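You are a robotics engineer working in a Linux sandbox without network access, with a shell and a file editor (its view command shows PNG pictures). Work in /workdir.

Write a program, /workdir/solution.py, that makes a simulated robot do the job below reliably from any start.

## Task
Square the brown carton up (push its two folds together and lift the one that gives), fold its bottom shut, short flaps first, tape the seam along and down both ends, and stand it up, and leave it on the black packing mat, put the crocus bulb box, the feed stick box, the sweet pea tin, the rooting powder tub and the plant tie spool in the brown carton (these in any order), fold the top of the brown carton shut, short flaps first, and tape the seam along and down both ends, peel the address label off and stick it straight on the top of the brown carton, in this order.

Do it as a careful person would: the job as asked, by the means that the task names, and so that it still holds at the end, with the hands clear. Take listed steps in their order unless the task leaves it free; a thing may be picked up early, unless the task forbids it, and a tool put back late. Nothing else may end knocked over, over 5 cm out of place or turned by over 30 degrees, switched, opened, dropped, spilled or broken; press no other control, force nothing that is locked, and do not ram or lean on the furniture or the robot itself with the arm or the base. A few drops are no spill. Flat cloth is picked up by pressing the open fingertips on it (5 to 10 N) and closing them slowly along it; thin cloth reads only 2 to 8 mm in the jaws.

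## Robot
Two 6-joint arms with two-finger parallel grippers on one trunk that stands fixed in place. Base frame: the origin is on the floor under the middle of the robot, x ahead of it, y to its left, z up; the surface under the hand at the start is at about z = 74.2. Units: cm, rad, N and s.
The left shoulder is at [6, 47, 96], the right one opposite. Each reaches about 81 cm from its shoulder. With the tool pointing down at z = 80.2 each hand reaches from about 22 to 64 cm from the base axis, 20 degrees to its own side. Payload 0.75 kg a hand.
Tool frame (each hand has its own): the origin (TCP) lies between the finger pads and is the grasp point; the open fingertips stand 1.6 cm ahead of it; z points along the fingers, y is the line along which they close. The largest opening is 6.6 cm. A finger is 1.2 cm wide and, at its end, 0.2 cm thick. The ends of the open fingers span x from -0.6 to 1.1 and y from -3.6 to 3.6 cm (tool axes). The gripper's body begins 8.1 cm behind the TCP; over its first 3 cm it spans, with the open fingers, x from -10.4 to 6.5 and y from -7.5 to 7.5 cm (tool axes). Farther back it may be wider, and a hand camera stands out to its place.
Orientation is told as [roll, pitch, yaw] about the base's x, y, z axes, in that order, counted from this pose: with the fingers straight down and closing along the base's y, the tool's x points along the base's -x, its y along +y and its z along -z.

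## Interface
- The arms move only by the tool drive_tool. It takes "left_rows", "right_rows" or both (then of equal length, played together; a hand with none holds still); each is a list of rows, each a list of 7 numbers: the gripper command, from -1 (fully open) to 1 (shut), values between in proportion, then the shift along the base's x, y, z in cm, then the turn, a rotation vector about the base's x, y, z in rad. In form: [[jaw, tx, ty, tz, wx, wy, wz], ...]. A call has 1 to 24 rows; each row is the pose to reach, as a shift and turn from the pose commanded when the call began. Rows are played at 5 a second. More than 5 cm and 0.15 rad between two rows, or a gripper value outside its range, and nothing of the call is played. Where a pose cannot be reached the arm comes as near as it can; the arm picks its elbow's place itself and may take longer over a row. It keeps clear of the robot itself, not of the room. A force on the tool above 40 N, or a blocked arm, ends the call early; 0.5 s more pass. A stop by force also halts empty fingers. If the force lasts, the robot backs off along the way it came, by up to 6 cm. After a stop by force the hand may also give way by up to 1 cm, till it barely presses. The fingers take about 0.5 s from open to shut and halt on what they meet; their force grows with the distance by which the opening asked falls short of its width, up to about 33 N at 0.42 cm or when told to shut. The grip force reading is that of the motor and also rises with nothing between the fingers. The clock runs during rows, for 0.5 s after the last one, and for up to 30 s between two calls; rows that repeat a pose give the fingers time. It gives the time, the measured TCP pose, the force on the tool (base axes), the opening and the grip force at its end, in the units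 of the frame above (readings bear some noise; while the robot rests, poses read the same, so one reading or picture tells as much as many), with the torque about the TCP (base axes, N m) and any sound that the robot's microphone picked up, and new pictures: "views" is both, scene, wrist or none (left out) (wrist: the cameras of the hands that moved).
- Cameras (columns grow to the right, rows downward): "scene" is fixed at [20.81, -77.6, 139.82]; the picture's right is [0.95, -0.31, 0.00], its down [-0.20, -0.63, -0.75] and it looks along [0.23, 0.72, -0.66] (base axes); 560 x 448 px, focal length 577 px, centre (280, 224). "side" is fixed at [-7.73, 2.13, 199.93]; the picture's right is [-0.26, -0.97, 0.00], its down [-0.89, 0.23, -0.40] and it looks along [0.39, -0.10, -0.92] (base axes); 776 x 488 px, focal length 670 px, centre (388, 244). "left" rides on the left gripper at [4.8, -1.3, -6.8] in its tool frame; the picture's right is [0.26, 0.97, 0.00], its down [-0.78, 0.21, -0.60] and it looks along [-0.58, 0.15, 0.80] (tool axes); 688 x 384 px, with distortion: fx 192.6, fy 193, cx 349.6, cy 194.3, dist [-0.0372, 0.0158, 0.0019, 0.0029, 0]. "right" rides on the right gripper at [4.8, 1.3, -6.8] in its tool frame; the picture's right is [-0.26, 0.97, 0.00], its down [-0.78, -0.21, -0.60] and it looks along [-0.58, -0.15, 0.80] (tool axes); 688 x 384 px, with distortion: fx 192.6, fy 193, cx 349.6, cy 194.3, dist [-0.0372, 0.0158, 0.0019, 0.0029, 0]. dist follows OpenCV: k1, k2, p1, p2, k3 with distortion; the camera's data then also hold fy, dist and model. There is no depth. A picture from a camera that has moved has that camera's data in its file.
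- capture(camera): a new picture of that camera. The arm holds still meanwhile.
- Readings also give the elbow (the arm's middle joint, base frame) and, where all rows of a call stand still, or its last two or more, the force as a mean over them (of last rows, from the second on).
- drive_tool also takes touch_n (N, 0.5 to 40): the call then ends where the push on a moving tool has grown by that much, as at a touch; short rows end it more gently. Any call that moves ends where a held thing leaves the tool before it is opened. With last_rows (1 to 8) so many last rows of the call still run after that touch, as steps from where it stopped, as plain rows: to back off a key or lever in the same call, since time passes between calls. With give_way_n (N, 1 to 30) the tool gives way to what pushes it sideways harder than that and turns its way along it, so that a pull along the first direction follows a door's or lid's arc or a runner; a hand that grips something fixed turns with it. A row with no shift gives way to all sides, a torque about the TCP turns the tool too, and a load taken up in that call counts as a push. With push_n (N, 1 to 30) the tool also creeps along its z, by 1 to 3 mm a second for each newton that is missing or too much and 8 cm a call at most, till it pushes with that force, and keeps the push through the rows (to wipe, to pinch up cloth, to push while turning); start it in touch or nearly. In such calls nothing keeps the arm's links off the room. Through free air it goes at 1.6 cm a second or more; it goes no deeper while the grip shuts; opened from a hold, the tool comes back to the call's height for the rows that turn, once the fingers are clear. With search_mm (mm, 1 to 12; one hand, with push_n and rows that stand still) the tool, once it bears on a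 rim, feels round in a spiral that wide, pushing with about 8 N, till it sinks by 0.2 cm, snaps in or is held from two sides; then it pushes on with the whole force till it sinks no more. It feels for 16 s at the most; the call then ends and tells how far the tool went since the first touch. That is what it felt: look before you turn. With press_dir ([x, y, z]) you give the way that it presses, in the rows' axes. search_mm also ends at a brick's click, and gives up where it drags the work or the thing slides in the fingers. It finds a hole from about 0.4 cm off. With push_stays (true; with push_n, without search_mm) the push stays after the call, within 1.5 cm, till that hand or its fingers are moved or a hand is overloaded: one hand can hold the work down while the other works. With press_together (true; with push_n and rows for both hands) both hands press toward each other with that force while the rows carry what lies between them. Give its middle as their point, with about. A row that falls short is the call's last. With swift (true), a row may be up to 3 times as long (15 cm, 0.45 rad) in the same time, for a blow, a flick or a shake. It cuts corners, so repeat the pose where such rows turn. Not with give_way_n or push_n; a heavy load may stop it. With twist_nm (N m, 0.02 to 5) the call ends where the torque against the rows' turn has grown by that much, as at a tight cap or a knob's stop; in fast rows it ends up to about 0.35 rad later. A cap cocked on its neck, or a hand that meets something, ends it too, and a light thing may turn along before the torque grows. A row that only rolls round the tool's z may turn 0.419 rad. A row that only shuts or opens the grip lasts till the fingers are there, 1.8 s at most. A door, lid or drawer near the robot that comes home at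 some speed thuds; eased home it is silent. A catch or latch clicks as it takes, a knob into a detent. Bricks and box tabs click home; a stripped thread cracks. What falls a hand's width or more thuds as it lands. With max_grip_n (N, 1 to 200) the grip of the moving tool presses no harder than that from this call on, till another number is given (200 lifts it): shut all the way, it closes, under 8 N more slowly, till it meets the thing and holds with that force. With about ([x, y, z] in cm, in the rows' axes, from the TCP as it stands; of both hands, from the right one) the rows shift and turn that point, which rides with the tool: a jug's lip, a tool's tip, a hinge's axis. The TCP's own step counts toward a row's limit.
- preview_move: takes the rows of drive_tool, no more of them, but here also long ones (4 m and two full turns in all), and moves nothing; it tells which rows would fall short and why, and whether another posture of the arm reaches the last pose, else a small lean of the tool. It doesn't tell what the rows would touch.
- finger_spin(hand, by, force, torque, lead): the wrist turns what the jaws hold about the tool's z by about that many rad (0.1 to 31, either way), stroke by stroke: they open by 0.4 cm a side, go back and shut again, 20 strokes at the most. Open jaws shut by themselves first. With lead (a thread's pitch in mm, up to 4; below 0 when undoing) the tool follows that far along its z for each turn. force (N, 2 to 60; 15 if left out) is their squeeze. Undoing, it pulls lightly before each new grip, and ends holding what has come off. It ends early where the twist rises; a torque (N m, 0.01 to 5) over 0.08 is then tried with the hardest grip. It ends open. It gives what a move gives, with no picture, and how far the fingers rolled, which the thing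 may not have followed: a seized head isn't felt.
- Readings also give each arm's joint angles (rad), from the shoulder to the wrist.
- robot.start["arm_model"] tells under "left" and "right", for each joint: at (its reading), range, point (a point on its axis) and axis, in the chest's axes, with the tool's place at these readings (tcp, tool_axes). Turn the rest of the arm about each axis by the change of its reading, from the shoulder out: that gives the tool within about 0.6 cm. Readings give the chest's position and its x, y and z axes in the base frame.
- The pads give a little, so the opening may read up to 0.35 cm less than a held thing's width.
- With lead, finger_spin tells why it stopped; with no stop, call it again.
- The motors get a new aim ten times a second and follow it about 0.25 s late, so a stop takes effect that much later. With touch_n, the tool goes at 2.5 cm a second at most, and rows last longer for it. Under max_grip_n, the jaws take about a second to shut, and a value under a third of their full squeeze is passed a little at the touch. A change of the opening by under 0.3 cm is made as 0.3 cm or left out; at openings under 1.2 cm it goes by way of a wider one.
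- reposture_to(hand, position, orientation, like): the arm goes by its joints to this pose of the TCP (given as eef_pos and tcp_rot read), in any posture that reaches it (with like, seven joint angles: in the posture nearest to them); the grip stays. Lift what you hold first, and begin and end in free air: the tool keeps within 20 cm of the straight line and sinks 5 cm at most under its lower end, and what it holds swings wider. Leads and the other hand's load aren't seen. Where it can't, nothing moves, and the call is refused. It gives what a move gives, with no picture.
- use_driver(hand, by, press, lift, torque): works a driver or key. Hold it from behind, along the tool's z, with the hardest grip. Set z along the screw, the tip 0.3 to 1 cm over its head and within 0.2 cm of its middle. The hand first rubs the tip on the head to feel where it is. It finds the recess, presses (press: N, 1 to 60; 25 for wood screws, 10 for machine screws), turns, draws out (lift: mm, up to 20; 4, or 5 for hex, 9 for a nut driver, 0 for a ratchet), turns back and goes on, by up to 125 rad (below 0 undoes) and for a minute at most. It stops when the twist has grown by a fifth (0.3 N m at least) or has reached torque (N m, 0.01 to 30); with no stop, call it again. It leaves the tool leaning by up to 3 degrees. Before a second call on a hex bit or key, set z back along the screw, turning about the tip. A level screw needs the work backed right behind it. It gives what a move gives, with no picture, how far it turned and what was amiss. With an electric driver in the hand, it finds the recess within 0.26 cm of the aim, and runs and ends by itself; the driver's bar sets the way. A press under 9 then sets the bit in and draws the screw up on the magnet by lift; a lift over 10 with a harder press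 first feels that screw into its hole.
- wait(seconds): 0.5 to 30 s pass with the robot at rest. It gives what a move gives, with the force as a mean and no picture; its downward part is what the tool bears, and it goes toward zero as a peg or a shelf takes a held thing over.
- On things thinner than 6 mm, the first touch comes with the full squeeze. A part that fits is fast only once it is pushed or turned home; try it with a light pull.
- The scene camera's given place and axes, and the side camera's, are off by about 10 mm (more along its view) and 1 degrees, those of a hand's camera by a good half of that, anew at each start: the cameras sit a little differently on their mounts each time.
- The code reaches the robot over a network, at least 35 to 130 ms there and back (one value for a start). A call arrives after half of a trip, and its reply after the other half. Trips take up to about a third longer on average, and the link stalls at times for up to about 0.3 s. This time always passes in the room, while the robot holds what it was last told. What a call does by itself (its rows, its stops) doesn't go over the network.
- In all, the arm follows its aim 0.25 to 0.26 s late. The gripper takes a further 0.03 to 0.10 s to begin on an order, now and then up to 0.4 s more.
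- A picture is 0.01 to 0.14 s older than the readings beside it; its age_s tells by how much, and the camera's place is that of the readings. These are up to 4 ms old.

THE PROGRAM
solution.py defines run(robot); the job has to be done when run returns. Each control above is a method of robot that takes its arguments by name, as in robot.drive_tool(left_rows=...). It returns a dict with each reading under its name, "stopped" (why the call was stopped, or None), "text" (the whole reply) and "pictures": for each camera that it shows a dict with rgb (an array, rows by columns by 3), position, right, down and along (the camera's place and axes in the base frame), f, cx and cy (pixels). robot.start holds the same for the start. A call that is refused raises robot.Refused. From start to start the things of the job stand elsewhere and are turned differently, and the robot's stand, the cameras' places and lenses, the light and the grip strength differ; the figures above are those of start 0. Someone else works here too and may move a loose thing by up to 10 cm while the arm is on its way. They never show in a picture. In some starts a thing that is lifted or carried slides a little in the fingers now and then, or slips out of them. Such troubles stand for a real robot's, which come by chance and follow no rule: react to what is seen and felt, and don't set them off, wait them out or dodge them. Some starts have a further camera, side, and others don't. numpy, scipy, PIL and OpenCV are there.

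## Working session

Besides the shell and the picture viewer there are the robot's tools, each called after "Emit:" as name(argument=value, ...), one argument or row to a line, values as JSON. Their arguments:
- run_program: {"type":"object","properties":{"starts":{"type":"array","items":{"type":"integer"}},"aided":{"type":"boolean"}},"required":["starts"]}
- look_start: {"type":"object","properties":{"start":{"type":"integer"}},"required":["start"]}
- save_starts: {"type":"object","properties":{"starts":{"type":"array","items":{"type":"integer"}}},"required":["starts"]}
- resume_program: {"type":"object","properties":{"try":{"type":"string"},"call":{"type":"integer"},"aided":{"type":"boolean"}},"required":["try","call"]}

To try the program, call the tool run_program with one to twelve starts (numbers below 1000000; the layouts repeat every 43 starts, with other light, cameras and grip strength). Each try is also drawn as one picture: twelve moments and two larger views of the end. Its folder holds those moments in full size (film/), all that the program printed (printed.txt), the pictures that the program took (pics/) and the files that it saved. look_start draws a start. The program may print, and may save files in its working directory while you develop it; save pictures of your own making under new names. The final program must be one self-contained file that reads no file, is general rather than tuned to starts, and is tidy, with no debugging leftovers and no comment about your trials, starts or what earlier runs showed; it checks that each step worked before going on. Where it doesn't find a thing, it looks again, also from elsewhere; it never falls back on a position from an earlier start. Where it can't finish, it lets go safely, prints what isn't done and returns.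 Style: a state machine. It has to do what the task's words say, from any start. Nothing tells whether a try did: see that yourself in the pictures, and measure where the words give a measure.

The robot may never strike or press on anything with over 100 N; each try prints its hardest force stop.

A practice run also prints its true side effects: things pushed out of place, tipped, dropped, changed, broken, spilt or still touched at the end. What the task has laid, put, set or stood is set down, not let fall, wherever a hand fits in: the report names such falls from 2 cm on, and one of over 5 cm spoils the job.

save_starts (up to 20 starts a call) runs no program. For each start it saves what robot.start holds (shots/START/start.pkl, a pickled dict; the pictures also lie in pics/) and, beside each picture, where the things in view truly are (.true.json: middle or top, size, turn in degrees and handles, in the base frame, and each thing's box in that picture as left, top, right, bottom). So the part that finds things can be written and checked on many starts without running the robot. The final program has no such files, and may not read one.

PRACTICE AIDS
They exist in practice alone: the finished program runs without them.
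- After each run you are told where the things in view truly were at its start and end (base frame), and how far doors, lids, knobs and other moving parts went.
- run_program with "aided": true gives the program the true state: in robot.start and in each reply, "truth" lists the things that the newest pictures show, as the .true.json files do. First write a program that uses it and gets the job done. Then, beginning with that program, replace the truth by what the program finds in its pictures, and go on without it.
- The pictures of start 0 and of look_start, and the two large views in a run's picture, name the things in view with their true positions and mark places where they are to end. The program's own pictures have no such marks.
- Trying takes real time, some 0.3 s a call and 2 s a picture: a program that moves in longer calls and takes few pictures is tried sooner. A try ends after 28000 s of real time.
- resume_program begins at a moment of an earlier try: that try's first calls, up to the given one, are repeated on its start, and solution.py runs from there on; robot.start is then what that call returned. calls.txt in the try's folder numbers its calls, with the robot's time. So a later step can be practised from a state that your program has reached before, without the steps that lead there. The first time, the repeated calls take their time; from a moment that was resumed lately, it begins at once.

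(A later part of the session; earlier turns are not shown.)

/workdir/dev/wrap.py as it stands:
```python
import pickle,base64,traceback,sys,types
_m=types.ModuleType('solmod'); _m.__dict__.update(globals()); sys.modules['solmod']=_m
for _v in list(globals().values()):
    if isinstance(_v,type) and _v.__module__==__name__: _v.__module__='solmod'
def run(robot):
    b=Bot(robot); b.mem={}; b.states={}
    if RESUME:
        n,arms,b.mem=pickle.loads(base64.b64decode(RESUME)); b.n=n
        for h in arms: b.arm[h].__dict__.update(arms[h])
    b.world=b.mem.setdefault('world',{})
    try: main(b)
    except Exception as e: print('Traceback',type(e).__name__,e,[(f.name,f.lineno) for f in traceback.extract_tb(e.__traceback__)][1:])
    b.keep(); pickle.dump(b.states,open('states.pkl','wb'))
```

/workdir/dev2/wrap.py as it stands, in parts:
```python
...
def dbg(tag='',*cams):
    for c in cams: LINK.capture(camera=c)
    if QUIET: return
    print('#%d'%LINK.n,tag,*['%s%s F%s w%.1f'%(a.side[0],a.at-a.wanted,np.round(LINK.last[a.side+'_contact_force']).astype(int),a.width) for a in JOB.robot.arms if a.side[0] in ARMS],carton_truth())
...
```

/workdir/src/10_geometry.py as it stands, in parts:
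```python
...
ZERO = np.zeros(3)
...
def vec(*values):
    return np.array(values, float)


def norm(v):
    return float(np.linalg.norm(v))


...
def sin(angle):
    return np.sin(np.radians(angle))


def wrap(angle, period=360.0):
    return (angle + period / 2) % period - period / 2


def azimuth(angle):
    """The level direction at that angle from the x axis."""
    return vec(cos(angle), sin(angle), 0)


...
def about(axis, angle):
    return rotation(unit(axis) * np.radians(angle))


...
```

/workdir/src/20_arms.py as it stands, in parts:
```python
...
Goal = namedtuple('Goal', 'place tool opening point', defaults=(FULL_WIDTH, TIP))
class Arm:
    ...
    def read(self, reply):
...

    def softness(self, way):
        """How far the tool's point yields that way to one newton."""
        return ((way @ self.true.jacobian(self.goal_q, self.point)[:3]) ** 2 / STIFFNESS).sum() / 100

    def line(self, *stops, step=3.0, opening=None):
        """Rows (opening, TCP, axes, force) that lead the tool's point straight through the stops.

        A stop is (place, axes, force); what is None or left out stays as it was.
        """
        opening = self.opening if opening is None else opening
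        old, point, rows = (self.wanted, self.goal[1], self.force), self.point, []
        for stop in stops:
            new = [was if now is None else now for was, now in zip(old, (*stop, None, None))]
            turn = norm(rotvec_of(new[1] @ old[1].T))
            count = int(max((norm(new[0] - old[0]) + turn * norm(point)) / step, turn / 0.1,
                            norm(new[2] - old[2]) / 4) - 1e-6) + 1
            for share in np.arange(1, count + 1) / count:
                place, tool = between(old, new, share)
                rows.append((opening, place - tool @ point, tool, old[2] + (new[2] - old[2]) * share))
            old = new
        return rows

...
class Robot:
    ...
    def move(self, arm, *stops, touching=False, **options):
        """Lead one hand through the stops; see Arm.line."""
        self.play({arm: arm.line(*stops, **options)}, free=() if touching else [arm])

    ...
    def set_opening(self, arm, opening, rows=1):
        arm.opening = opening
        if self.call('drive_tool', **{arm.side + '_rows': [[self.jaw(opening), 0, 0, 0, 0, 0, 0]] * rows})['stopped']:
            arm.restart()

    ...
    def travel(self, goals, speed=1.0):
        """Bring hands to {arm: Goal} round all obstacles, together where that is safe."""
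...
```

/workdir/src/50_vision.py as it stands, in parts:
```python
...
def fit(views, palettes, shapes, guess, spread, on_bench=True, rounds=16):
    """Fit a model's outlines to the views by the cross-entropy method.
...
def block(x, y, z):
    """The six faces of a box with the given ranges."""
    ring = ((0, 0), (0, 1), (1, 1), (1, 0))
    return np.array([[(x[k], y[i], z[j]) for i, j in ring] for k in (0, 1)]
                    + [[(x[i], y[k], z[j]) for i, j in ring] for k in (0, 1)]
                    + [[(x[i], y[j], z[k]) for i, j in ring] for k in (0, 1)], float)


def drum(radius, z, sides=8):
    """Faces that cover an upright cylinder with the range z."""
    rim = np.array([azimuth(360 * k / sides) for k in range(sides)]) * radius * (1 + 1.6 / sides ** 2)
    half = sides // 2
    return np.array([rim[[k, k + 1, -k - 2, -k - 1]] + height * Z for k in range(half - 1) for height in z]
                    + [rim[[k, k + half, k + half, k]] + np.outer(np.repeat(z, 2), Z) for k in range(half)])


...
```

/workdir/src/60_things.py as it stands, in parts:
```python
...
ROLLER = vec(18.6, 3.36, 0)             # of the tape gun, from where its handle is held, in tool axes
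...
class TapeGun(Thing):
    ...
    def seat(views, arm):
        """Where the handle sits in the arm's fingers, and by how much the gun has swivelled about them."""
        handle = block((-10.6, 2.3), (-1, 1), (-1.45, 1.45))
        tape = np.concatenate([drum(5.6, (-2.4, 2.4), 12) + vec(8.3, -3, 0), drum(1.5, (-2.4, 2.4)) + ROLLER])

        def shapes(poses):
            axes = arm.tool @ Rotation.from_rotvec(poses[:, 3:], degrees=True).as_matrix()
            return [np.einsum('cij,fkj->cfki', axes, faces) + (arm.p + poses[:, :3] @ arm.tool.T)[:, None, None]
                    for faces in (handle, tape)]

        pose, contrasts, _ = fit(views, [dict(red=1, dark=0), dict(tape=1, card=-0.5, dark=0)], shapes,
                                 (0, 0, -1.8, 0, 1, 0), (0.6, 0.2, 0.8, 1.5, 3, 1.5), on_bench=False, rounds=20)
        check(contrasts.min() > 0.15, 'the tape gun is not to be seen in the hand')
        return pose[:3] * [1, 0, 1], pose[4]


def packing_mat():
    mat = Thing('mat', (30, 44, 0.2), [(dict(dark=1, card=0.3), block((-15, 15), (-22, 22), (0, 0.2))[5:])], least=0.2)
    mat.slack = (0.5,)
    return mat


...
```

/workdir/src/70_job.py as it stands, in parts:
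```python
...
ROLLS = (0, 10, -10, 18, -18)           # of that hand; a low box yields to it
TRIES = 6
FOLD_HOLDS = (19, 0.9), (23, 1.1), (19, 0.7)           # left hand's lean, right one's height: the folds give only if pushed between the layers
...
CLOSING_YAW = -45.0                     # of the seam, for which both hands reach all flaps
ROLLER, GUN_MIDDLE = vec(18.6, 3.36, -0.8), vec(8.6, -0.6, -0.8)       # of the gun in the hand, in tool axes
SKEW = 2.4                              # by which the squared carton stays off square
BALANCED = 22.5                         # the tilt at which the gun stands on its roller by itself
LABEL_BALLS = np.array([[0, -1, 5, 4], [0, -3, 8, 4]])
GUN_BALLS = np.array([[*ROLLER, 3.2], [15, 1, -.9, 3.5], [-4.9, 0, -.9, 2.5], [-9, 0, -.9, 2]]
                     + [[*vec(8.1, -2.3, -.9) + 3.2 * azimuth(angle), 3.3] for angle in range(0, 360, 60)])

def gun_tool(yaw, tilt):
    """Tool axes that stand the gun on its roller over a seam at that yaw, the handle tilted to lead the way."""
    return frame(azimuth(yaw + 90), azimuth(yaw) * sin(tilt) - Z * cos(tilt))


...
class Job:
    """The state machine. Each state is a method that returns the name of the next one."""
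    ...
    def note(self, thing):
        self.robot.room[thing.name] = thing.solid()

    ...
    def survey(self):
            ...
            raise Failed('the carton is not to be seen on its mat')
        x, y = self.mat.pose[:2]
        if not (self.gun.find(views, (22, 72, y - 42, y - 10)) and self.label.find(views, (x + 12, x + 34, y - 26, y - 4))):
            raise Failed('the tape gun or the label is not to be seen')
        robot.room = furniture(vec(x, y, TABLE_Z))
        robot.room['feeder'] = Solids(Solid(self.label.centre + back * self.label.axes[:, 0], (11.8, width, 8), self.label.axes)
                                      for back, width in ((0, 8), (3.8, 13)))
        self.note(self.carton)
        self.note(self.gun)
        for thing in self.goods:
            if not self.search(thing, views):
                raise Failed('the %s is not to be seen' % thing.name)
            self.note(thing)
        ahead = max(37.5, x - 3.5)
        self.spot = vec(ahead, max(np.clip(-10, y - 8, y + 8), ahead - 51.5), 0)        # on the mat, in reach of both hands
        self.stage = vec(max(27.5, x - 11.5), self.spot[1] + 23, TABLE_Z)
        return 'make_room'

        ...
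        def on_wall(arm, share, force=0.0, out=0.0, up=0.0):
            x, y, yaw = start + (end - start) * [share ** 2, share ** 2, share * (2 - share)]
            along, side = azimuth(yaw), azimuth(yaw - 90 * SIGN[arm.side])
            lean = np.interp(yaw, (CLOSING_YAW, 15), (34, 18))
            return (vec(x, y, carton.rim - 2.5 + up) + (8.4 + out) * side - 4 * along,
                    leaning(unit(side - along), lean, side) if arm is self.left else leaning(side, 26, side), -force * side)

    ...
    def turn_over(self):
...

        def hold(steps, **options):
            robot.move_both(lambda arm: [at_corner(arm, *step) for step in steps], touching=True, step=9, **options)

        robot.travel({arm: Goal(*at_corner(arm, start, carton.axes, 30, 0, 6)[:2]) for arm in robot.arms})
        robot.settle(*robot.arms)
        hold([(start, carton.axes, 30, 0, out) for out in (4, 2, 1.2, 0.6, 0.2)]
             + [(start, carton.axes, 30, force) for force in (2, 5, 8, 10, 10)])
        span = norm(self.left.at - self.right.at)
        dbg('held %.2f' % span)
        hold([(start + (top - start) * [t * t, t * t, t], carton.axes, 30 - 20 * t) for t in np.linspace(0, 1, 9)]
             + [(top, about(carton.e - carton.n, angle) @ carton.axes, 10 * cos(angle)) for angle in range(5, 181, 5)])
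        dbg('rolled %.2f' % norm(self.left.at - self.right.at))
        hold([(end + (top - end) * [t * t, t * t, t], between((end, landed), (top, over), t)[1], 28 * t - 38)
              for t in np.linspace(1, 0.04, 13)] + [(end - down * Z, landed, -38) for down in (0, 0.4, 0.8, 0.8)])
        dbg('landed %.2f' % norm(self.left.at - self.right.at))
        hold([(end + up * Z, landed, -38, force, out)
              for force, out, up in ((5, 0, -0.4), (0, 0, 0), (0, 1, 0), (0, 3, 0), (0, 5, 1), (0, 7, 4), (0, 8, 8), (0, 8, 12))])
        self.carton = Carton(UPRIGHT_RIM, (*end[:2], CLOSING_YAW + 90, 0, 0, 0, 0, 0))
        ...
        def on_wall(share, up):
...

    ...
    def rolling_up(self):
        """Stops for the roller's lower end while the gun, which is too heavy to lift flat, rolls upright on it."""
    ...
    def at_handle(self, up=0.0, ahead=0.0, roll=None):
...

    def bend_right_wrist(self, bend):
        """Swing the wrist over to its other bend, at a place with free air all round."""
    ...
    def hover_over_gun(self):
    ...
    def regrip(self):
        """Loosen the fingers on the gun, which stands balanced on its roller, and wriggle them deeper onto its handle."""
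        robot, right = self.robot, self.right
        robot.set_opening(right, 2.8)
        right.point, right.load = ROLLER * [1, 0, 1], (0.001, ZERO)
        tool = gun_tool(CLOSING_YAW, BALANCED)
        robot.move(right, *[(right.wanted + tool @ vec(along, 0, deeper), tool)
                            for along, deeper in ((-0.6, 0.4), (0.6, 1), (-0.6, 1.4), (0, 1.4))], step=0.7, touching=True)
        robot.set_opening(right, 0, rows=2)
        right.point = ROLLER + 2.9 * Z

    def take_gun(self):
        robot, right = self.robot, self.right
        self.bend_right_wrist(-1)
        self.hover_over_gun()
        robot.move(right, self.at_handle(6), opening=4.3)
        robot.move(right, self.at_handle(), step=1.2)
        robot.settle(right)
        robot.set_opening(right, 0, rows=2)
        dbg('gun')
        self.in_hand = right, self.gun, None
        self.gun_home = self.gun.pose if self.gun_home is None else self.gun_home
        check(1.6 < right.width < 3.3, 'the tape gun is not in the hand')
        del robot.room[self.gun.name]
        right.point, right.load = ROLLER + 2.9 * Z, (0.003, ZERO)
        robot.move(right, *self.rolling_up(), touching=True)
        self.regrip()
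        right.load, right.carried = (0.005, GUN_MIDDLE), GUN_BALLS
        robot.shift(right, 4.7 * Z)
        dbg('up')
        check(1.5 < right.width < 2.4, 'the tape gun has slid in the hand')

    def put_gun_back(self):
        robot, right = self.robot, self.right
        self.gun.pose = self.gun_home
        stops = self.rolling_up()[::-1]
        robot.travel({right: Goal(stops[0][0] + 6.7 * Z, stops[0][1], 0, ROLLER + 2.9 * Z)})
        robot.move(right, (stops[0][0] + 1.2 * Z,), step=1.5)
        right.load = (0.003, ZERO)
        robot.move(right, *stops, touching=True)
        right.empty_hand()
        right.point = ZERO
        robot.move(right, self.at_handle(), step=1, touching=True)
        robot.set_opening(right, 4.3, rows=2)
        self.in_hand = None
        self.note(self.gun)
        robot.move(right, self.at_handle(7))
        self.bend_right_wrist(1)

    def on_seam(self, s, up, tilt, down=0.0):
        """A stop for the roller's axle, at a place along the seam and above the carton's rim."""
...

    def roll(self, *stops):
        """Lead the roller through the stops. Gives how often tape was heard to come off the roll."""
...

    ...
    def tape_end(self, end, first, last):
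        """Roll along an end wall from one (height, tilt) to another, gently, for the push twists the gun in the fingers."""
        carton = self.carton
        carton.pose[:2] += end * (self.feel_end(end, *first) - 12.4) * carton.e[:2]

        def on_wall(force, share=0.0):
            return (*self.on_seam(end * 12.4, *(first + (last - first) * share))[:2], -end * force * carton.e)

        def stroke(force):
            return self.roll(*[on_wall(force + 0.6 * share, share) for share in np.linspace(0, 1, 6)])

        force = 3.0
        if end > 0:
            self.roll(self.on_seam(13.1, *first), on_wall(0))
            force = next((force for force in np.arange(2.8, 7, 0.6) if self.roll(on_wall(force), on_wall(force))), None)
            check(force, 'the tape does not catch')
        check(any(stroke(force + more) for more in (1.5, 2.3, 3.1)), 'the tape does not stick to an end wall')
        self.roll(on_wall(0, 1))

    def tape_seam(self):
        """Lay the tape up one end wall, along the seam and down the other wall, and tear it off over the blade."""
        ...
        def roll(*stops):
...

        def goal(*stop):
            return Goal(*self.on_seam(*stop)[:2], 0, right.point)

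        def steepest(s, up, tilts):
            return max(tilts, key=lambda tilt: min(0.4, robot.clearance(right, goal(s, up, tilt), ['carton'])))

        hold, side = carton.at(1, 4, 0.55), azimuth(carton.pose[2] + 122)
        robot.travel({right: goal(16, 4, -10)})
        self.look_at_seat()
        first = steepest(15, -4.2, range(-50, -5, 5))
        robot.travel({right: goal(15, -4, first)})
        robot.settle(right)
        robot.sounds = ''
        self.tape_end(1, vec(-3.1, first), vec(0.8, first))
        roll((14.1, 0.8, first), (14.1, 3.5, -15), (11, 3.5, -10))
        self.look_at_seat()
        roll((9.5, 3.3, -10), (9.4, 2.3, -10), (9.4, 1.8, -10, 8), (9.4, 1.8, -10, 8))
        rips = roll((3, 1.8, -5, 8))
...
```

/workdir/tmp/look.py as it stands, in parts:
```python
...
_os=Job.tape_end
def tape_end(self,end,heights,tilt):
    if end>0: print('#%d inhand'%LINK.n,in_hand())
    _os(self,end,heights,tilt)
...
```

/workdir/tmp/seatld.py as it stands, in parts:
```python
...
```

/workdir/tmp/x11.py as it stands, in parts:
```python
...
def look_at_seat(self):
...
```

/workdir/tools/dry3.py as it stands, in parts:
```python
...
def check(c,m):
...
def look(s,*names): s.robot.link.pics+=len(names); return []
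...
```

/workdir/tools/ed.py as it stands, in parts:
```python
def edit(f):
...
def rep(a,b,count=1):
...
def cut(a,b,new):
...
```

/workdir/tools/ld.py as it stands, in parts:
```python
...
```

```bash
cd /workdir && sed -n 326,386p src/70_job.py; cat mk; cat tools/ed.py; cat dev2/wrap.py
```

```text
        way, angle = (1, -1)[which], carton.flaps[which]
        out, hinge = way * azimuth(carton.pose[2] - carton.pose[3]), carton.at(11.15 * way)
        upright = frame(-Z, np.cross(out, Z) * way)

        def tool(lean):
            return about(np.cross(out, Z), lean) @ upright

        def on_edge(angle, force=0.0, up=0.0):
            edge = hinge + FLAP * (Z * cos(angle) - out * sin(angle))
            return edge + 2.5 * (out * cos(24) - Z * sin(24)) + up * Z, tool(42), -force * (Z + 0.2 * out)

        robot.travel({right: Goal(*on_edge(angle - 5, 0, 3)[:2], FULL_WIDTH, TIP - 3.5 * Y * np.sign(upright[:, 1] @ out))})
        robot.move(right, on_edge(angle, 0, 1))
        robot.move(right, on_edge(angle), on_edge(angle + 2, 3.5),
                   *[on_edge(step, np.interp(step, (20, 40), (7, 4.2))) for step in np.arange(angle + 12, 62, 8)],
                   *[(hinge - 5.4 * out + up * Z, tool(lean), -4.9 * Z) for up, lean in ((1.5, 29), (0.7, 10), (0.1, 0))],
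                   (hinge - 4.2 * out - 3 * Z, about(np.cross(Z, upright[:, 0]), 10) @ upright), step=1, touching=True)
        robot.set_opening(right, 1.7)
        dbg('pinched')
        robot.wait(5)
        robot.set_opening(right, 5.5)
        robot.shift(right, 12 * Z)

    def seal(self):
        """Fold the long flaps down, hold them, and tape the seam."""
        carton = self.carton
        if self.attempt:
            carton.flaps[2:] = 20
            self.straighten()
            carton.flaps[2:] = np.clip(carton.flaps_seen[2:] - 15, SPLAYED, 20)
        self.fold_long_flaps()
        carton.flaps[2] = 70
        self.locate(carton, [self.right])
        check(carton.flaps_seen[2] > 62, 'a long flap has sprung up')
        carton.flaps[2] = 90
        self.note(carton)
        self.take_gun()
        self.tape_seam()
        return 'put_gun_away'

    def put_gun_away(self):
        if self.in_hand:
            self.robot.move(self.left, (None, None, ZERO), (self.left.wanted + 6 * self.carton.n + 5 * Z,))
            self.put_gun_back()
        return 'turn_over' if self.carton.rim == UPTURNED_RIM else 'slide_over'

    def fold_long_flaps(self):
        """Push the flaps down in turn, the other hand steadying the carton; then the left one holds both."""
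        robot, left, right, carton = self.robot, self.left, self.right, self.carton
        e, n = carton.e, carton.n
        tools = {left: leaning(0.64 * n - 0.77 * e, 50, -0.77 * n - 0.64 * e) @ about(Z, -20), right: leaning(-n, 24, -n)}
        first = {left: carton.flaps[2], right: carton.flaps[3]}

        def on_flap(arm, angle, force=0.0, up=0.0, back=0.0, lever=5.8):
            out, late = -SIGN[arm.side] * n, np.clip((angle - 40) / 45, 0, 1)
            along, lever = (3.7, lever - 0.2 * late) if arm is right else (0.5 - 0.8 * late, lever - 0.7 * late)
            place = (carton.at(along, 0, 0.35 + up) + (7.7 + back) * out
                     + lever * (Z * cos(angle) - out * sin(angle)) + 0.5 * (out * cos(angle) + Z * sin(angle)))
            return place, tools[arm], -force * (out * cos(angle - 20 + 20 * late) + Z * sin(angle - 20 + 20 * late))

        def pushing(arm):
#!/usr/bin/env python3
# mk [-r RUN[,RUN] STATE[:k]|CALL] [NAME=value ...] [files...]
import sys,pickle,os,py_compile,glob
os.chdir('/workdir'); a=sys.argv[1:]; res={}
if a and a[0]=='-r':
    for run in sorted(r for p in a[1].split(',') for r in glob.glob('runs/%s*'%p)):
        if not os.path.exists(run+'/states.pkl'): continue
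        S=pickle.load(open(run+'/states.pkl','rb')); name,_,k=a[2].partition(':')
        hits=[n for n,v in S.items() if v[0]==name or str(n)==name]
        for n in (hits if k=='*' else hits[int(k or 0):int(k or 0)+1]): res[S[n][1]]=S[n][2]; print(run[5:],n,end='; ')
    a=a[3:]
opt=dict(COUNT=999,STOP=None,FIRST=None,SIDE=False,QUIET=False,DUMP=False,ARMS='lr',FLAPS='')
for x in a:
    if '=' in x: k,v=x.split('=',1); opt[k]=int(v) if v.isdigit() else v
src=''.join(open(f).read() for f in sorted(glob.glob('src/*.py'))+[x for x in a if '=' not in x])
src+='\n'+''.join('%s=%r\n'%kv for kv in opt.items())+'RESUME=%r\n'%res+open('dev2/wrap.py').read()
open('solution.py','w').write(src); py_compile.compile('solution.py',doraise=True)
def edit(f):
    global s,fn
    fn='/workdir/'+f; s=open(fn).read()
def rep(a,b,count=1):
    global s
    assert s.count(a)==count,(s.count(a),a)
    s=s.replace(a,b); open(fn,'w').write(s)
def cut(a,b,new):
    "replace from a up to (not including) b"
    global s
    assert s.count(a)==1,(s.count(a),a)
    i=s.index(a); j=s.index(b,i+len(a)) if b else len(s)
    s=s[:i]+new+s[j:]; open(fn,'w').write(s)

# ======== development wrapper
import pickle,base64,traceback,sys,types,zlib,time
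np.set_printoptions(suppress=True,linewidth=220,precision=1)
_m=types.ModuleType('solmod'); sys.modules['solmod']=_m
TIMES=[]
class Link:
    def __init__(s,r,n=0):
        s.r=r; s.n=n; s.start=dict(r.start); s.Refused=r.Refused; s.truth=r.start.get('truth') or []; s.clock=r.start['clock']; s.last=r.start; s.known={}
        if not SIDE and 'pictures' in s.start: s.start['pictures']={k:v for k,v in s.start['pictures'].items() if k!='side'}
    def __getattr__(s,name):
        if name.startswith('__'): raise AttributeError(name)
        def f(**kw):
            t0=time.time(); c0=s.clock
            try: rep=getattr(s.r,name)(**kw)
            finally: TIMES.append((s.n+1,name,round(c0,1),round(time.time()-t0,1)))
            s.n+=1; s.clock=rep.get('clock',s.clock)
            if 'left_eef_pos' in rep: s.last=rep
            s.truth=rep.get('truth') or s.truth
            watch(s)
            if rep.get('stopped'): print('  #%d STOP'%s.n,str(rep['stopped'])[:110])
            for k in rep:
                if 'out of reach' in k: print('  #%d REACH'%s.n,k[:5],str(rep[k])[:150])
            if rep.get('heard'): print('  #%d heard'%s.n,str(rep['heard']).replace('rip, ','r')[:80])
            return rep
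        return f
    def __reduce__(s): return (int,())
MOVERS=('centre_flat_carton','press_folds','bend_over','stand_on_top','turn_over','swing_round','slide_over')
def watch(s):
    fs=[f.name for f in traceback.extract_stack()[2:-2]]; fs=[f for f in fs if hasattr(Job,f) or f in ('travel','settle','set_opening')]; fs=[f for f in fs if f!='step']
    held=JOB.in_hand[1].name if 'JOB' in globals() and JOB.in_hand else '?'
    for t in s.truth:
        n=t['name']
        if 'centre' not in t or 'carton ' in n: continue
        p=vec(*t['centre'],t.get('yaw',0),t.get('tilt',0)); q=s.known.get(n)
        if q is None: s.known[n]=p; continue
        d=p-q; d[3]=wrap(d[3])
        if norm(d[:3])>0.9 or abs(d[3])>6 or abs(d[4])>8:
            s.known[n]=p
            inside=hasattr(JOB.carton,'rim') and n!='brown carton' and norm(p[:2]-JOB.carton.pose[:2])<9 and 'set_down' not in fs
            if held in n or inside or (n=='brown carton' and any(f in MOVERS for f in fs) and 'travel' not in fs) or ('label' in n and 'put_label_on' in fs): continue
            print('  #%d MOVED'%s.n,n,'by',d,'in','>'.join(fs[-3:]))
def T(name):
    for t in LINK.truth:
        if t['name']==name: return t
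def carton_truth():
    o=[]
    for t in LINK.truth:
        n=t['name']
        if n=='brown carton': o.append('_%s y%.0f t%.0f'%(vec(*t['centre']),t['yaw'],t['tilt']))
        elif 'now' in t and (not FLAPS or 'wall' in n or FLAPS in n): o.append('%s%d'%(''.join(w[0] for w in n.split()[2:]),t['now']))
    return ' '.join(sorted(o))
def dbg(tag='',*cams):
    for c in cams: LINK.capture(camera=c)
    if QUIET: return
    print('#%d'%LINK.n,tag,*['%s%s F%s w%.1f'%(a.side[0],a.at-a.wanted,np.round(LINK.last[a.side+'_contact_force']).astype(int),a.width) for a in JOB.robot.arms if a.side[0] in ARMS],carton_truth())
def good_dbg(tag,arm,thing,*cams):
    if QUIET>1: return
    for c in cams[:0 if QUIET else 9]: LINK.capture(camera=c)
    t=T(thing.name); c=JOB.carton; s=''
    if t:
        d=vec(*t['centre'])-arm.at; s='rel%s z%.1f yaw%.0f tilt%.0f'%(d,t['centre'][2],t['yaw'],t['tilt'])
        if hasattr(c,'rim'): k=vec(*t['centre'])-c.at(); s+=' sn%s'%vec(k@c.e,k@c.n)
    print('#%d'%LINK.n,tag,arm.side[0],arm.at-arm.wanted,'w%.2f'%arm.width,s)
def gun_dbg(carton,cam='right'):
    if QUIET: return
    LINK.capture(camera='scene'); LINK.capture(camera=cam); R=JOB.right; e,n,c=carton.e,carton.n,carton.at(); d=R.at-c; g=T('red tape gun'); tr=''
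    if g:
        v=vec(*g['handles'][0])-g['centre']; th=np.degrees(np.arctan2(-v@e,v[2]))-10.2; p=g['centre']+gun_tool(carton.pose[2],th)@vec(14.15,5.05,0)-c; w=unit(v); side=np.degrees(np.arcsin(w@n)); tr=vec(p@e,p@n-15*(w@n),p[2],th,side,g['yaw'],g['tilt'])
        open('gun.txt','a').write(repr((LINK.n,g,T('brown carton'),R.p.tolist(),R.tool.tolist(),carton.pose.tolist(),carton.rim))+'\n')
        if T('brown carton'):
            t=T('brown carton'); ee=azimuth(t['yaw']); cc=vec(*t['centre'])-7.67*np.cross(Z,ee)*(1 if carton.rim<90 else -1); ee=ee*np.sign(ee@e); k=c+tr[0]*e+tr[1]*n-cc; tr=vec(k@ee,k@np.cross(Z,ee),*tr[2:5])
    print('#%d'%LINK.n,vec(d@e,d@n,d[2]),'rel',tr,'F',np.round(np.array(LINK.last['right_contact_force'])@carton.axes).astype(int),'w%.2f'%R.width,true_carton(carton))
def true_carton(carton):
    t=T('brown carton')
    if not t: return ''
    e=azimuth(t['yaw']); c=vec(*t['centre'])-7.67*np.cross(Z,e)*(1 if carton.rim<90 else -1); d=c-carton.at()
    return 'carton off %s'%vec(d@carton.e,d@carton.n,wrap(t['yaw']-carton.pose[2],180))
def overlay(views,shapes,name):
    ims=[]
    for v in views:
        im=v.rgb[:,:,::-1].copy(); im[~v.open]=im[~v.open]*0.7+np.array([60,0,0]); pts=[]
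        for faces in shapes:
            for P in faces[0]:
                for a,b in zip(P,np.roll(P,1,0)):
                    L=a+(b-a)*np.linspace(0,1,8)[:,None]; L=L[v.homogeneous(L)[:,2]>1]
                    if len(L)>1:
                        uv=v.pixels(L); uv=uv[np.abs(uv).max(1)<3000]; pts.append(uv)
                        if len(uv)>1: cv2.polylines(im,[(uv*16).astype(np.int32)],False,(0,0,255),1,cv2.LINE_AA,4)
        c=np.median(np.vstack(pts),0) if pts else np.array([300,200]); x=int(np.clip(c[0]-190,0,im.shape[1]-380)); y=int(np.clip(c[1]-170,0,im.shape[0]-340))
        ims.append(im[y:y+340,x:x+380])
    cv2.imwrite(name,np.hstack(ims))
_track=Thing.track
def track(s,views,guess=None,spread=1.0,**k):
    g=vec(*(s.pose if guess is None else guess)); _r=s.refine; Q=[]
    def refine(*a,**kw): Q.append(_r(*a,**kw)); return Q[-1]
    s.refine=refine
    try: ok=_track(s,views,guess,spread,**k)
    finally: del s.refine
    if STATE!='survey':
        p,q=Q[-1]; print('#%d see %s'%(LINK.n,s.name),p,'q%.1f'%q,'moved %.1f'%norm((p-g)[:2]),(true_carton(s) if hasattr(s,'rim') else '')+carton_truth() if s.name=='carton' else T(s.name) and (T(s.name)['centre'],T(s.name).get('yaw'),T(s.name).get('tilt')))
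        overlay(views,s.shapes(p[None]),'fit%03d_%s.png'%(LINK.n,s.name.split()[0]))
        if DUMP:
            for v in views: v.colours=None
            pickle.dump((views,s,g,p,LINK.truth),open('fit%03d.pkl'%LINK.n,'wb'))
    return ok
Thing.track=track
_m.__dict__.update(globals())
for _v in list(globals().values()):
    if isinstance(_v,type) and _v.__module__==__name__: _v.__module__='solmod'
def key_of(rep): return tuple(np.round([rep['clock'],*rep['left_eef_pos'],*rep['right_eef_pos']],1))
def run(robot):
    global LINK,JOB,STATE
    stdout=sys.stdout; sys.stdout=open('log.txt','w',buffering=1)
    states={}; LINK=Link(robot); STATE='survey'; t0=time.time()
    if robot.start['clock']>0.5:
        key=min(RESUME,key=lambda k:sum(abs(a-b)*w for a,b,w in zip(k,key_of(robot.start),[0.1]+[1]*6)))
        assert abs(key[0]-robot.start['clock'])<15,'wrong call'
        LINK.n,STATE,JOB=pickle.loads(zlib.decompress(base64.b64decode(RESUME[key]))); JOB.robot.link=LINK; vars(JOB).setdefault('gun_home',None); STATE=FIRST or STATE
    else: JOB=Job(LINK)
    try:
        while True:
            states[LINK.n]=(STATE,key_of(dict(LINK.last,clock=LINK.clock)),base64.b64encode(zlib.compress(pickle.dumps((LINK.n,STATE,JOB)))).decode())
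            if STATE=='done' or (STATE==STOP and len(states)>1) or len(states)>COUNT: break
            print('== #%d t%.0f r%.0f'%(LINK.n,LINK.clock,time.time()-t0),STATE)
            STATE=globals()[STATE](JOB) if STATE.startswith('x_') else JOB.step(STATE) if hasattr(JOB,'step') else getattr(JOB,STATE)()
    except Exception as e: print('Traceback',type(e).__name__,e,[(f.name,f.lineno) for f in traceback.extract_tb(e.__traceback__)][1:])
    print('end #%d t%.0f real %.0f'%(LINK.n,LINK.clock,time.time()-t0)); pickle.dump(states,open('states.pkl','wb')); pickle.dump((t0,time.time(),TIMES),open('times.pkl','wb'))
    sys.stdout.close(); sys.stdout=stdout
    print(time.strftime('%H:%M:%S',time.gmtime(t0)),*[l[:150] for l in open('log.txt') if not l.startswith(('#','==','  #'))],sep=' ',end='')
```

```bash
cd /workdir && cat > tmp/ih4.py <<'EOF'
exec(open('tmp/seatld.py').read())
def truth(d):
    g,p,tool=d['g'],d['p'],d['tool']
    h=(vec(*g['handles'][0])-p)@tool; c=(vec(*g['centre'])-p)@tool-h; th=np.degrees((c[2]-0.23)/9.35)
    return th,h[2]+4.3*sin(th),h[0]
handle = block((-10.6, 2.3), (-1, 1), (-1.45, 1.45))
tape = np.concatenate([drum(5.6, (-2.4, 2.4), 12) + vec(8.3, -3, 0), drum(1.5, (-2.4, 2.4)) + vec(18.6,3.36,0)])
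def seat(d,guess,spread):
    def shapes(poses):
        axes = d['tool'] @ Rotation.from_rotvec(poses[:, 3:], degrees=True).as_matrix()
        return [np.einsum('cij,fkj->cfki', axes, faces) + (d['p'] + poses[:, :3] @ d['tool'].T)[:, None, None] for faces in (handle, tape)]
    return fit([d['V']['left']], [dict(red=1, dark=0), dict(tape=1, card=-0.5, dark=0)], shapes,guess,spread,on_bench=False,rounds=20)
for guess,spread in (((0,0,-1.5,0,1,0),(.3,.2,.8,1.5,3,1.5)),((0,0,-2,0,1,0),(.3,.2,.8,1.5,3,1.5)),((0,0,-2,0,0,0),(.3,.2,1,2,4,1.5))):
    E=[]
    for d in S:
        if d['k']==2 or d['var']=='A': continue
        P,c,a=seat(d,guess,spread); t=truth(d)
        E.append((d['k'],d['var']=='C',t[0],t[1],-P[4]-t[0],P[2]-t[1],P[2]-18.6*sin(P[4])-t[1]-18.6*sin(t[0]),P[3],*c))
    E=np.array(E); print(guess,spread)
    for k in (0,1):
      for v in (0,1):
        m=(E[:,0]==k)&(E[:,1]==v); print(k,'BC'[v],m.sum(),'mean',E[m,2:].mean(0).round(2).tolist(),'sd',E[m,2:].std(0).round(2).tolist(),'min c',E[m,-2:].min(0).round(2))
EOF
python3 tmp/ih4.py
```

```text
(0, 0, -1.5, 0, 1, 0) (0.3, 0.2, 0.8, 1.5, 3, 1.5)
0 B 8 mean [-0.42, -1.44, 0.13, 0.29, 0.33, 0.04, 0.43, 0.48] sd [1.3, 0.58, 0.66, 0.24, 0.26, 0.59, 0.04, 0.04] min c [0.3 0.4]
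0 C 10 mean [-0.42, -2.11, -0.0, 0.29, 0.29, -0.7, 0.39, 0.45] sd [3.61, 0.33, 0.56, 0.23, 0.28, 1.67, 0.03, 0.05] min c [0.3 0.3]
1 B 7 mean [-0.62, -1.35, -0.02, 0.18, 0.17, -0.49, 0.4, 0.51] sd [1.93, 0.53, 0.76, 0.1, 0.24, 0.52, 0.04, 0.03] min c [0.3 0.5]
1 C 9 mean [-2.1, -2.09, 0.06, 0.2, 0.22, -0.72, 0.37, 0.5] sd [1.06, 0.31, 0.5, 0.22, 0.3, 0.68, 0.04, 0.04] min c [0.3 0.4]
(0, 0, -2, 0, 1, 0) (0.3, 0.2, 0.8, 1.5, 3, 1.5)
0 B 8 mean [-0.42, -1.44, 0.14, 0.28, 0.33, 0.07, 0.43, 0.48] sd [1.3, 0.58, 0.67, 0.24, 0.26, 0.6, 0.04, 0.04] min c [0.3 0.4]
0 C 10 mean [-0.42, -2.11, 0.0, 0.28, 0.28, -0.67, 0.39, 0.45] sd [3.61, 0.33, 0.55, 0.23, 0.28, 1.62, 0.03, 0.05] min c [0.3 0.3]
1 B 7 mean [-0.62, -1.35, -0.01, 0.17, 0.17, -0.44, 0.4, 0.51] sd [1.93, 0.53, 0.78, 0.1, 0.24, 0.55, 0.04, 0.03] min c [0.3 0.5]
1 C 9 mean [-2.1, -2.09, 0.05, 0.19, 0.21, -0.69, 0.37, 0.5] sd [1.06, 0.31, 0.52, 0.22, 0.3, 0.7, 0.03, 0.04] min c [0.3 0.4]
(0, 0, -2, 0, 0, 0) (0.3, 0.2, 1, 2, 4, 1.5)
0 B 8 mean [-0.42, -1.44, 0.14, 0.29, 0.33, 0.06, 0.43, 0.48] sd [1.3, 0.58, 0.64, 0.24, 0.26, 0.6, 0.04, 0.04] min c [0.3 0.4]
0 C 10 mean [-0.42, -2.11, 0.03, 0.28, 0.29, -0.96, 0.39, 0.45] sd [3.61, 0.33, 0.53, 0.23, 0.28, 2.19, 0.03, 0.06] min c [0.3 0.3]
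1 B 7 mean [-0.62, -1.35, 0.01, 0.18, 0.18, -0.56, 0.4, 0.51] sd [1.93, 0.53, 0.74, 0.1, 0.23, 0.63, 0.04, 0.03] min c [0.3 0.5]
1 C 9 mean [-2.1, -2.09, 0.06, 0.2, 0.21, -0.81, 0.37, 0.5] sd [1.06, 0.31, 0.51, 0.22, 0.29, 0.77, 0.03, 0.04] min c [0.3 0.4]
```

```bash
cd /workdir && cat > tmp/e.py <<'EOF'
exec(open('tools/ed.py').read())
edit('src/60_things.py')
cut('''        """Where the handle sits in the arm's fingers''','''

def packing_mat''','''        """How far ahead of the TCP the handle sits in the arm's fingers, and by how much it has swivelled about them."""
        handle = block((-10.6, 2.3), (-1, 1), (-1.2, 1.7))
        tape = np.concatenate([drum(5.6, (-2.15, 2.65), 12) + vec(8.3, -3, 0), drum(1.5, (-2.15, 2.65)) + ROLLER])

        def shapes(poses):
            axes = arm.tool @ Rotation.from_rotvec(poses[:, 3:], degrees=True).as_matrix()
            return [np.einsum('cij,fkj->cfki', axes, faces) + (arm.p + poses[:, :3] @ arm.tool.T)[:, None, None]
                    for faces in (handle, tape)]

        pose, contrasts, _ = fit(views, [dict(red=1, dark=0), dict(tape=1, card=-0.5, dark=0)], shapes,
                                 (0, 0, -2, 0, 1, 0), (0.3, 0.2, 0.8, 1.5, 3, 1.5), on_bench=False, rounds=20)
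        check(contrasts.min() > 0.15, 'the tape gun is not to be seen in the hand')
        return pose[2], pose[4]
''')
edit('src/70_job.py')
rep('TRIES = 6','TRIES = 8')
rep("ROLLER, GUN_MIDDLE = vec(18.6, 3.36, -0.8), vec(8.6, -0.6, -0.8)       # of the gun in the hand, in tool axes",
    "ROLLER_END, GUN_MIDDLE = ROLLER + 2.1 * Z, vec(8.6, -0.6, -0.8)         # of the gun as it is taken, in tool axes")
cut("GUN_BALLS = ","\n\n\ndef gun_tool","""GUN_BALLS = np.array([[*ROLLER, 3.2], [15, 1, 0, 3.5], [-4.9, 0, 0, 2.5], [-9, 0, 0, 2]]
                     + [[*vec(8.1, -2.3, 0) + 3.2 * azimuth(angle), 3.3] for angle in range(0, 360, 60)]) - [0, 0, 1.5, 0]""")
cut("        right.point, right.load = ROLLER * [1, 0, 1]","\n    def take_gun","""        right.point, right.load = vec(ROLLER[0], 0, -0.8), (0.001, ZERO)
        tool = gun_tool(CLOSING_YAW, BALANCED)
        robot.move(right, *[(right.wanted + tool @ vec(along, 0, deeper), tool) for along, deeper in
                            ((-0.6, 0.4), (0.6, 1), (-0.6, 1.4), (0.6, 1.3), (0, 1.2))], step=0.7, touching=True)
        robot.set_opening(right, 0, rows=2)
        right.point = ROLLER_END
""")
rep("right.point, right.load = ROLLER + 2.9 * Z, (0.003, ZERO)","right.point, right.load = ROLLER_END, (0.003, ZERO)")
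rep("""        check(1.5 < right.width < 2.4, 'the tape gun has slid in the hand')
""","""        check(1.5 < right.width < 2.4, 'the tape gun has slid in the hand')
        self.seat_gun(-2, 0)

    def seat_gun(self, ahead, swivel):
        \"\"\"Allow for how the gun sits in the fingers.\"\"\"
        self.seat = about(Y, swivel)
        self.right.point = ahead * Z + self.seat @ ROLLER
""")
rep("""    def put_gun_back(self):
        robot, right = self.robot, self.right
        self.gun.pose = self.gun_home
        stops = self.rolling_up()[::-1]
        robot.travel({right: Goal(stops[0][0] + 6.7 * Z, stops[0][1], 0, ROLLER + 2.9 * Z)})
""","""    def put_gun_back(self):
        \"\"\"Roll the gun down onto its side. True if it then lies where it was found.\"\"\"
        robot, right, gun = self.robot, self.right, self.gun
        gun.pose = self.gun_home
        stops, home = self.rolling_up()[::-1], gun.centre
        robot.travel({right: Goal(stops[0][0] + 6.7 * Z, stops[0][1], 0, ROLLER_END)})
""")
rep("""        self.note(self.gun)
        robot.move(right, self.at_handle(7))
        self.bend_right_wrist(1)
""","""        self.note(gun)
        robot.move(right, self.at_handle(7))
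        self.hover_over_gun()
        return norm(gun.centre - home) < 3.8 and abs(wrap(gun.pose[2] - self.gun_home[2])) < 22
""")
rep("""            self.put_gun_back()
        return 'turn_over'""","""            if not self.put_gun_back():
                self.take_gun()
                self.put_gun_back()
            self.bend_right_wrist(1)
        return 'turn_over'""")
cut("        force = 3.0\n        if end > 0:","        check(any(stroke","""        force = 3.0
        if end > 0:
            self.roll(self.on_seam(13.1, *first), on_wall(0))
            for force in np.arange(2.8, 7, 0.6):
                self.roll(on_wall(force), on_wall(force))
                if 'rip' in self.robot.sounds:
                    break
            check('rip' in self.robot.sounds, 'the tape does not catch')
""")
rep("""        self.look_at_seat()
        first = steepest""","""        ahead, swivel = self.gun.seat(self.eyes.look('left'), right)
        check(abs(swivel) < 4.5, 'the tape gun sits askew in the hand')
        self.seat_gun(ahead, swivel)
        first = steepest""")
rep("""        self.look_at_seat()
        roll((9.5""","""        ahead, swivel = self.gun.seat(self.eyes.look('left'), right)
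        self.seat_gun(ahead, swivel)
        roll((9.5""")
rep("""        self.look_at_seat()
        self.tape_end(-1""","""        self.seat_gun(ahead + 0.25, swivel + 2)          # the pull of the tape has turned it on by this much
        self.tape_end(-1""")
rep("""        span = norm(self.left.at - self.right.at)
        dbg('held %.2f' % span)
""","")
edit('src/20_arms.py')
cut("    def softness(self, way):","    def line(","")
EOF
python3 tmp/e.py && grep -n "ROLLER\|softness" src/*.py
```

```text
src/60_things.py:4:ROLLER = vec(18.6, 3.36, 0)             # of the tape gun, from where its handle is held, in tool axes
src/60_things.py:110:        tape = np.concatenate([drum(5.6, (-2.15, 2.65), 12) + vec(8.3, -3, 0), drum(1.5, (-2.15, 2.65)) + ROLLER])
src/70_job.py:14:ROLLER_END, GUN_MIDDLE = ROLLER + 2.1 * Z, vec(8.6, -0.6, -0.8)         # of the gun as it is taken, in tool axes
src/70_job.py:18:GUN_BALLS = np.array([[*ROLLER, 3.2], [15, 1, 0, 3.5], [-4.9, 0, 0, 2.5], [-9, 0, 0, 2]]
src/70_job.py:719:        right.point, right.load = vec(ROLLER[0], 0, -0.8), (0.001, ZERO)
src/70_job.py:724:        right.point = ROLLER_END
src/70_job.py:739:        right.point, right.load = ROLLER_END, (0.003, ZERO)
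src/70_job.py:751:        self.right.point = ahead * Z + self.seat @ ROLLER
src/70_job.py:758:        robot.travel({right: Goal(stops[0][0] + 6.7 * Z, stops[0][1], 0, ROLLER_END)})
```

```bash
cd /workdir && sed -i 's/def tape_end(self,end,heights,tilt):/def tape_end(self,end,heights,tilt):/' tmp/look.py && cat >> tmp/look.py <<'EOF'
_sg=Job.seat_gun
def seat_gun(self,ahead,swivel):
    _sg(self,ahead,swivel); print('#%d seat %.1f z%.1f'%(LINK.n,-swivel,ahead))
Job.seat_gun=seat_gun
EOF
./mk -r 172_start61 'seal:0' STOP=turn_over QUIET=1 SIDE=1 tmp/look.py
```

```text
172_start61 177; 
```

Emit:
resume_program(
  try="172_start61",
  call=177,
  aided=true,
)

```text
start 61: the program ran to its end; ended at 565 s after 146 calls; force stops 0; side effects: none; picture: runs/197_start61/film.png
truly, at the start (base frame, cm): brown carton middle [37.6, -15.1, 74.4], turned -87.0 degrees; black packing mat top [43.5, -17.0, 74.2], turned 90.0 degrees; crocus bulb box middle [37.7, 21.1, 76.0], turned -90.0 degrees; brown carton inside top [33.1, -15.3, 82.0], turned -87.0 degrees; feed stick box middle [53.8, 15.9, 75.2], turned -87.0 degrees; sweet pea tin middle [33.1, 8.0, 75.2], turned 76.0 degrees; rooting powder tub middle [62.7, 11.5, 76.0], turned -163.0 degrees; plant tie spool middle [60.3, -6.4, 76.1], turned 158.0 degrees; address label middle [69.7, -31.1, 81.5], turned -91.0 degrees; brown carton back wall middle [38.4, -30.1, 75.3], turned to 178.0 degrees (shut 90.0, open 0.0); brown carton back bottom flap middle [29.5, -30.5, 75.3], turned to 0.0 degrees (shut 90.0, open 0.0); brown carton front bottom flap middle [28.7, -15.6, 74.4], turned to 0.0 degrees (shut 90.0, open 0.0); brown carton left wall middle [37.4, -11.6, 75.0], turned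 to 2.0 degrees (shut 90.0, open 0.0); brown carton left bottom flap middle [28.9, -12.1, 75.0], turned to 0.0 degrees (shut 90.0, open 0.0); brown carton back top flap middle [47.3, -29.6, 75.3], turned to 0.0 degrees (shut 90.0, open 0.0); brown carton front top flap middle [46.4, -14.6, 74.4], turned to 0.0 degrees (shut 90.0, open 0.0)
truly, at the end (base frame, cm): brown carton middle [45.9, -6.7, 86.8], turned 133.0 degrees; crocus bulb box middle [37.7, 26.4, 76.0], turned -33.0 degrees; brown carton inside top [40.3, -11.9, 91.3], turned 133.0 degrees; feed stick box middle [53.8, 15.9, 75.2], turned -87.0 degrees; sweet pea tin middle [43.6, 35.3, 75.1], turned 162.0 degrees; rooting powder tub middle [62.7, 11.5, 76.0], turned -163.0 degrees; plant tie spool middle [49.8, 26.2, 76.0], turned -165.0 degrees; address label middle [69.7, -31.1, 81.5], turned -91.0 degrees; brown carton right wall middle [32.5, -3.6, 86.8], turned to 88.1 degrees (shut 90.0, open 0.0); brown carton left wall middle [47.7, -20.0, 86.8], turned to 88.1 degrees (shut 90.0, open 0.0); brown carton right bottom flap middle [35.0, -6.4, 91.1], turned to 96.7 degrees (shut 90.0, open 0.0); brown carton left bottom flap middle [45.2, -17.1, 91.3], turned to 93.2 degrees (shut 90.0, open 0.0); brown carton left top flap middle [47.7, -20.0, 78.4], turned to 0.0 degrees (shut 90.0, open 0.0); brown carton right top flap middle [32.5, -3.6, 78.4], turned to -0.0 degrees (shut 90.0, open 0.0); brown carton front bottom flap middle [43.1, -9.3, 91.9], turned to 90.4 degrees (shut 90.0, open 0.0); brown carton back bottom flap middle [37.1, -14.2, 91.9], turned to 90.2 degrees (shut 90.0, open 0.0)
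truly, parts that move: brown carton back wall turns from 90 (shut) to 0 (open) degrees: 178 at the start, 45.1 to 178 on the way, 91.9 at the end; brown carton back bottom flap turns from 90 (shut) to 0 (open) degrees: 0 at the start, -2.8 to 90.6 on the way, 90.2 at the end; brown carton front bottom flap turns from 90 (shut) to 0 (open) degrees: 0 at the start, -0.1 to 90.5 on the way, 90.4 at the end; brown carton left wall turns from 90 (shut) to 0 (open) degrees: 2 at the start, 2 to 134.9 on the way, 88.1 at the end; brown carton left bottom flap turns from 90 (shut) to 0 (open) degrees: 0 at the start, 0 to 156.7 on the way, 93.2 at the end; brown carton back top flap turns from 90 (shut) to 0 (open) degrees: 0 at the start, 0 to 7 on the way, 1.8 at the end; brown carton front top flap turns from 90 (shut) to 0 (open) degrees: 0 at the start, 0 to 2.3 on the way, 1.8 at the end; brown carton left top flap turns from 90 (shut) to 0 (open) degrees: 0 at the start, 0 to 0 on the way, 0 at the end
15:58:42 seal: the tape gun sits askew in the hand
 end #323 t565 real 182
```

```bash
cd /workdir && cut -c1-170 runs/197_start61/log.txt
```

```text
== #177 t299 r0 seal
  #180 MOVED brown carton by [-0.6 -0.7  0.  -1.   0. ] in seal>fold_long_flaps
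#190 see carton [ 40.5 -11.7 -47.7   0.4  90.   90.   90.1  90. ] q1.7 moved 0.2 carton off [ 0.4 -0.2  0.7]_[46.2 -6.9 86.8] y133 t90 bbf90 btf7 bw92 fbf90 lbf93 rbf96 r
#194 see tape gun [ 60.  -51.6   9.6] q1.7 moved 0.3 None
#205 seat 0.0 z-2.0
#205 inhand h[-4.2 -0.1 -2.6] c[ 5.1 -1.8 -2.4] lean -0.2 w1.74 roll 10.5
seal: the tape gun sits askew in the hand
#222 see tape gun [ 63.2 -51.4   8.5] q1.2 moved 3.2 None
#224 see tape gun [ 63.3 -51.3   8.5] q1.8 moved 0.1 None
#234 see carton [ 40.6 -11.5 -47.3   1.1  90.   90.   54.6  56.2] q1.6 moved 0.2 carton off [ 0.3 -0.2  0.3]_[46.3 -6.7 86.8] y133 t90 bbf53 bw92 fbf53 lbf93 lw87 rbf96 r
#247 see carton [ 40.2 -11.6 -47.5   0.1  90.   90.   90.7  90. ] q1.7 moved 1.4 carton off [ 0.3 -0.2  0.5]_[45.9 -6.7 86.8] y133 t90 bbf90 btf1 bw91 fbf90 lbf93 rbf96 r
#251 see tape gun [ 63.3 -51.4   8.3] q1.7 moved 0.1 None
#262 seat 0.0 z-2.0
#262 inhand h[-5.2 -0.1 -1.2] c[ 4.2 -1.7 -0.9] lean 0.2 w2.19 roll 10.5
#265 seat 0.7 z-1.2
#268 inhand h[-5.2 -0.  -1.1] c[ 4.1 -1.6 -0.9] lean -0.3 w2.19
#lags 12.099999999999994 [-2 -2 -2 -2 -3  0  4]
  #278 heard rip
  #280 heard rip
#283 seat 1.2 z-1.3
  #285 heard rrip
  #288 heard rrrrip
#291 seat -0.8 z-1.0
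#lags 12.199999999999992 [-2 -2 -2 -3 -3 -3 -3 -1  1  4]
  #303 heard rip
  #305 heard snap
== #306 t525 r158 put_gun_away
#317 see tape gun [ 60.  -51.6  10.3] q1.7 moved 0.1 None
end #323 t565 real 182
```

```bash
cd /workdir && ls runs/197_start61/pics | tr '\n' ' ' | cut -c1-1500; sed -n 200,225p runs/197_start61/calls.txt | cut -c1-140
```

```text
206_side.json 206_side.png 218_scene.json 218_scene.png 219_right.json 219_right.png 220_left.json 220_left.png 221_side.json 221_side.png 225_right.json 225_right.png 238_right.json 238_right.png 240_left.json 240_left.png 255_right.json 255_right.png 257_right.json 257_right.png 265_scene.json 265_scene.png 266_right.json 266_right.png 267_left.json 267_left.png 268_side.json 268_side.png 279_scene.json 279_scene.png 280_right.json 280_right.png 281_left.json 281_left.png 282_side.json 282_side.png 286_right.json 286_right.png 299_right.json 299_right.png 301_left.json 301_left.png 305_right.json 305_right.png 320_left.json 320_left.png 356_right.json 356_right.png 361_right.json 361_right.png 363_left.json 363_left.png 
200 346.3 s drive_tool
201 348.7 s drive_tool
202 349.7 s drive_tool
203 352.5 s drive_tool
204 353.7 s drive_tool
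205 354.7 s drive_tool
206 354.8 s capture
207 357.3 s drive_tool
208 357.4 s capture
209 358.9 s drive_tool
210 359.7 s drive_tool
211 361.1 s drive_tool
212 361.9 s drive_tool
213 363.3 s drive_tool
214 365.7 s drive_tool
215 367.1 s drive_tool
216 372.6 s drive_tool
217 374.6 s drive_tool
218 376.0 s drive_tool
219 377.7 s drive_tool
220 378.9 s drive_tool
221 380.5 s drive_tool
222 380.6 s capture
223 382.4 s drive_tool
224 382.5 s capture
225 384.7 s drive_tool
```

```bash
cd /workdir && cat tools/pic.py | head -20; python3 -c "
import cv2,numpy as np
a=cv2.imread('runs/197_start61/pics/240_left.png'); b=cv2.imread('runs/197_start61/pics/301_left.png')
cv2.imwrite('tmp/a.png',np.hstack([cv2.resize(x[0:300,200:500],None,fx=2,fy=2,interpolation=cv2.INTER_CUBIC) for x in (a,b)]))"
```

```text
"""pic.py RUN START cam x y z halfsize_cm px cols call...: crops round a point of pictures taken at calls -> tmp/a.png"""
import sys,glob,cv2,numpy as np,json,re
run,st,cam=sys.argv[1:4]; P=np.array(list(map(float,sys.argv[4:7]))); H=float(sys.argv[7]); px=int(sys.argv[8]); cols=int(sys.argv[9]); calls=list(map(int,sys.argv[10:]))
d='runs/%s_start%s/'%(run,st)
C=[l.split() for l in open(d+'calls.txt') if re.match(r'\d',l)]
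caps=[int(c[0]) for c in C if c[3]=='capture']
fs=sorted((int(f.split('/')[-1].split('_')[0]),f) for f in glob.glob(d+'pics/*.png')); fs=[f for k,f in fs if k>0]
m=dict(zip(caps[::-1],fs[::-1])); ims=[]; ks=[]
for c in calls:
    k=min((k for k in m if cam=='any' or cam in m[k].split('/')[-1]),key=lambda k:abs(k-c)); ks.append(k)
    j=json.load(open(m[k][:-3]+'json')); im=cv2.imread(m[k])
    v=P-j['position']; z=v@j['along']; u=int(j['cx']+j['f']*(v@j['right'])/z); w=int(j['cy']+j['f']*(v@j['down'])/z); h=int(j['f']*H/z)
    im=cv2.copyMakeBorder(im,400,400,400,400,0)
    ims.append(cv2.resize(im[w+400-h:w+400+h,u+400-h:u+400+h],(px,px),interpolation=cv2.INTER_CUBIC))
while len(ims)%cols: ims.append(0*ims[0])
print(ks); cv2.imwrite('tmp/a.png',np.vstack([np.hstack(ims[i:i+cols]) for i in range(0,len(ims),cols)]))
```

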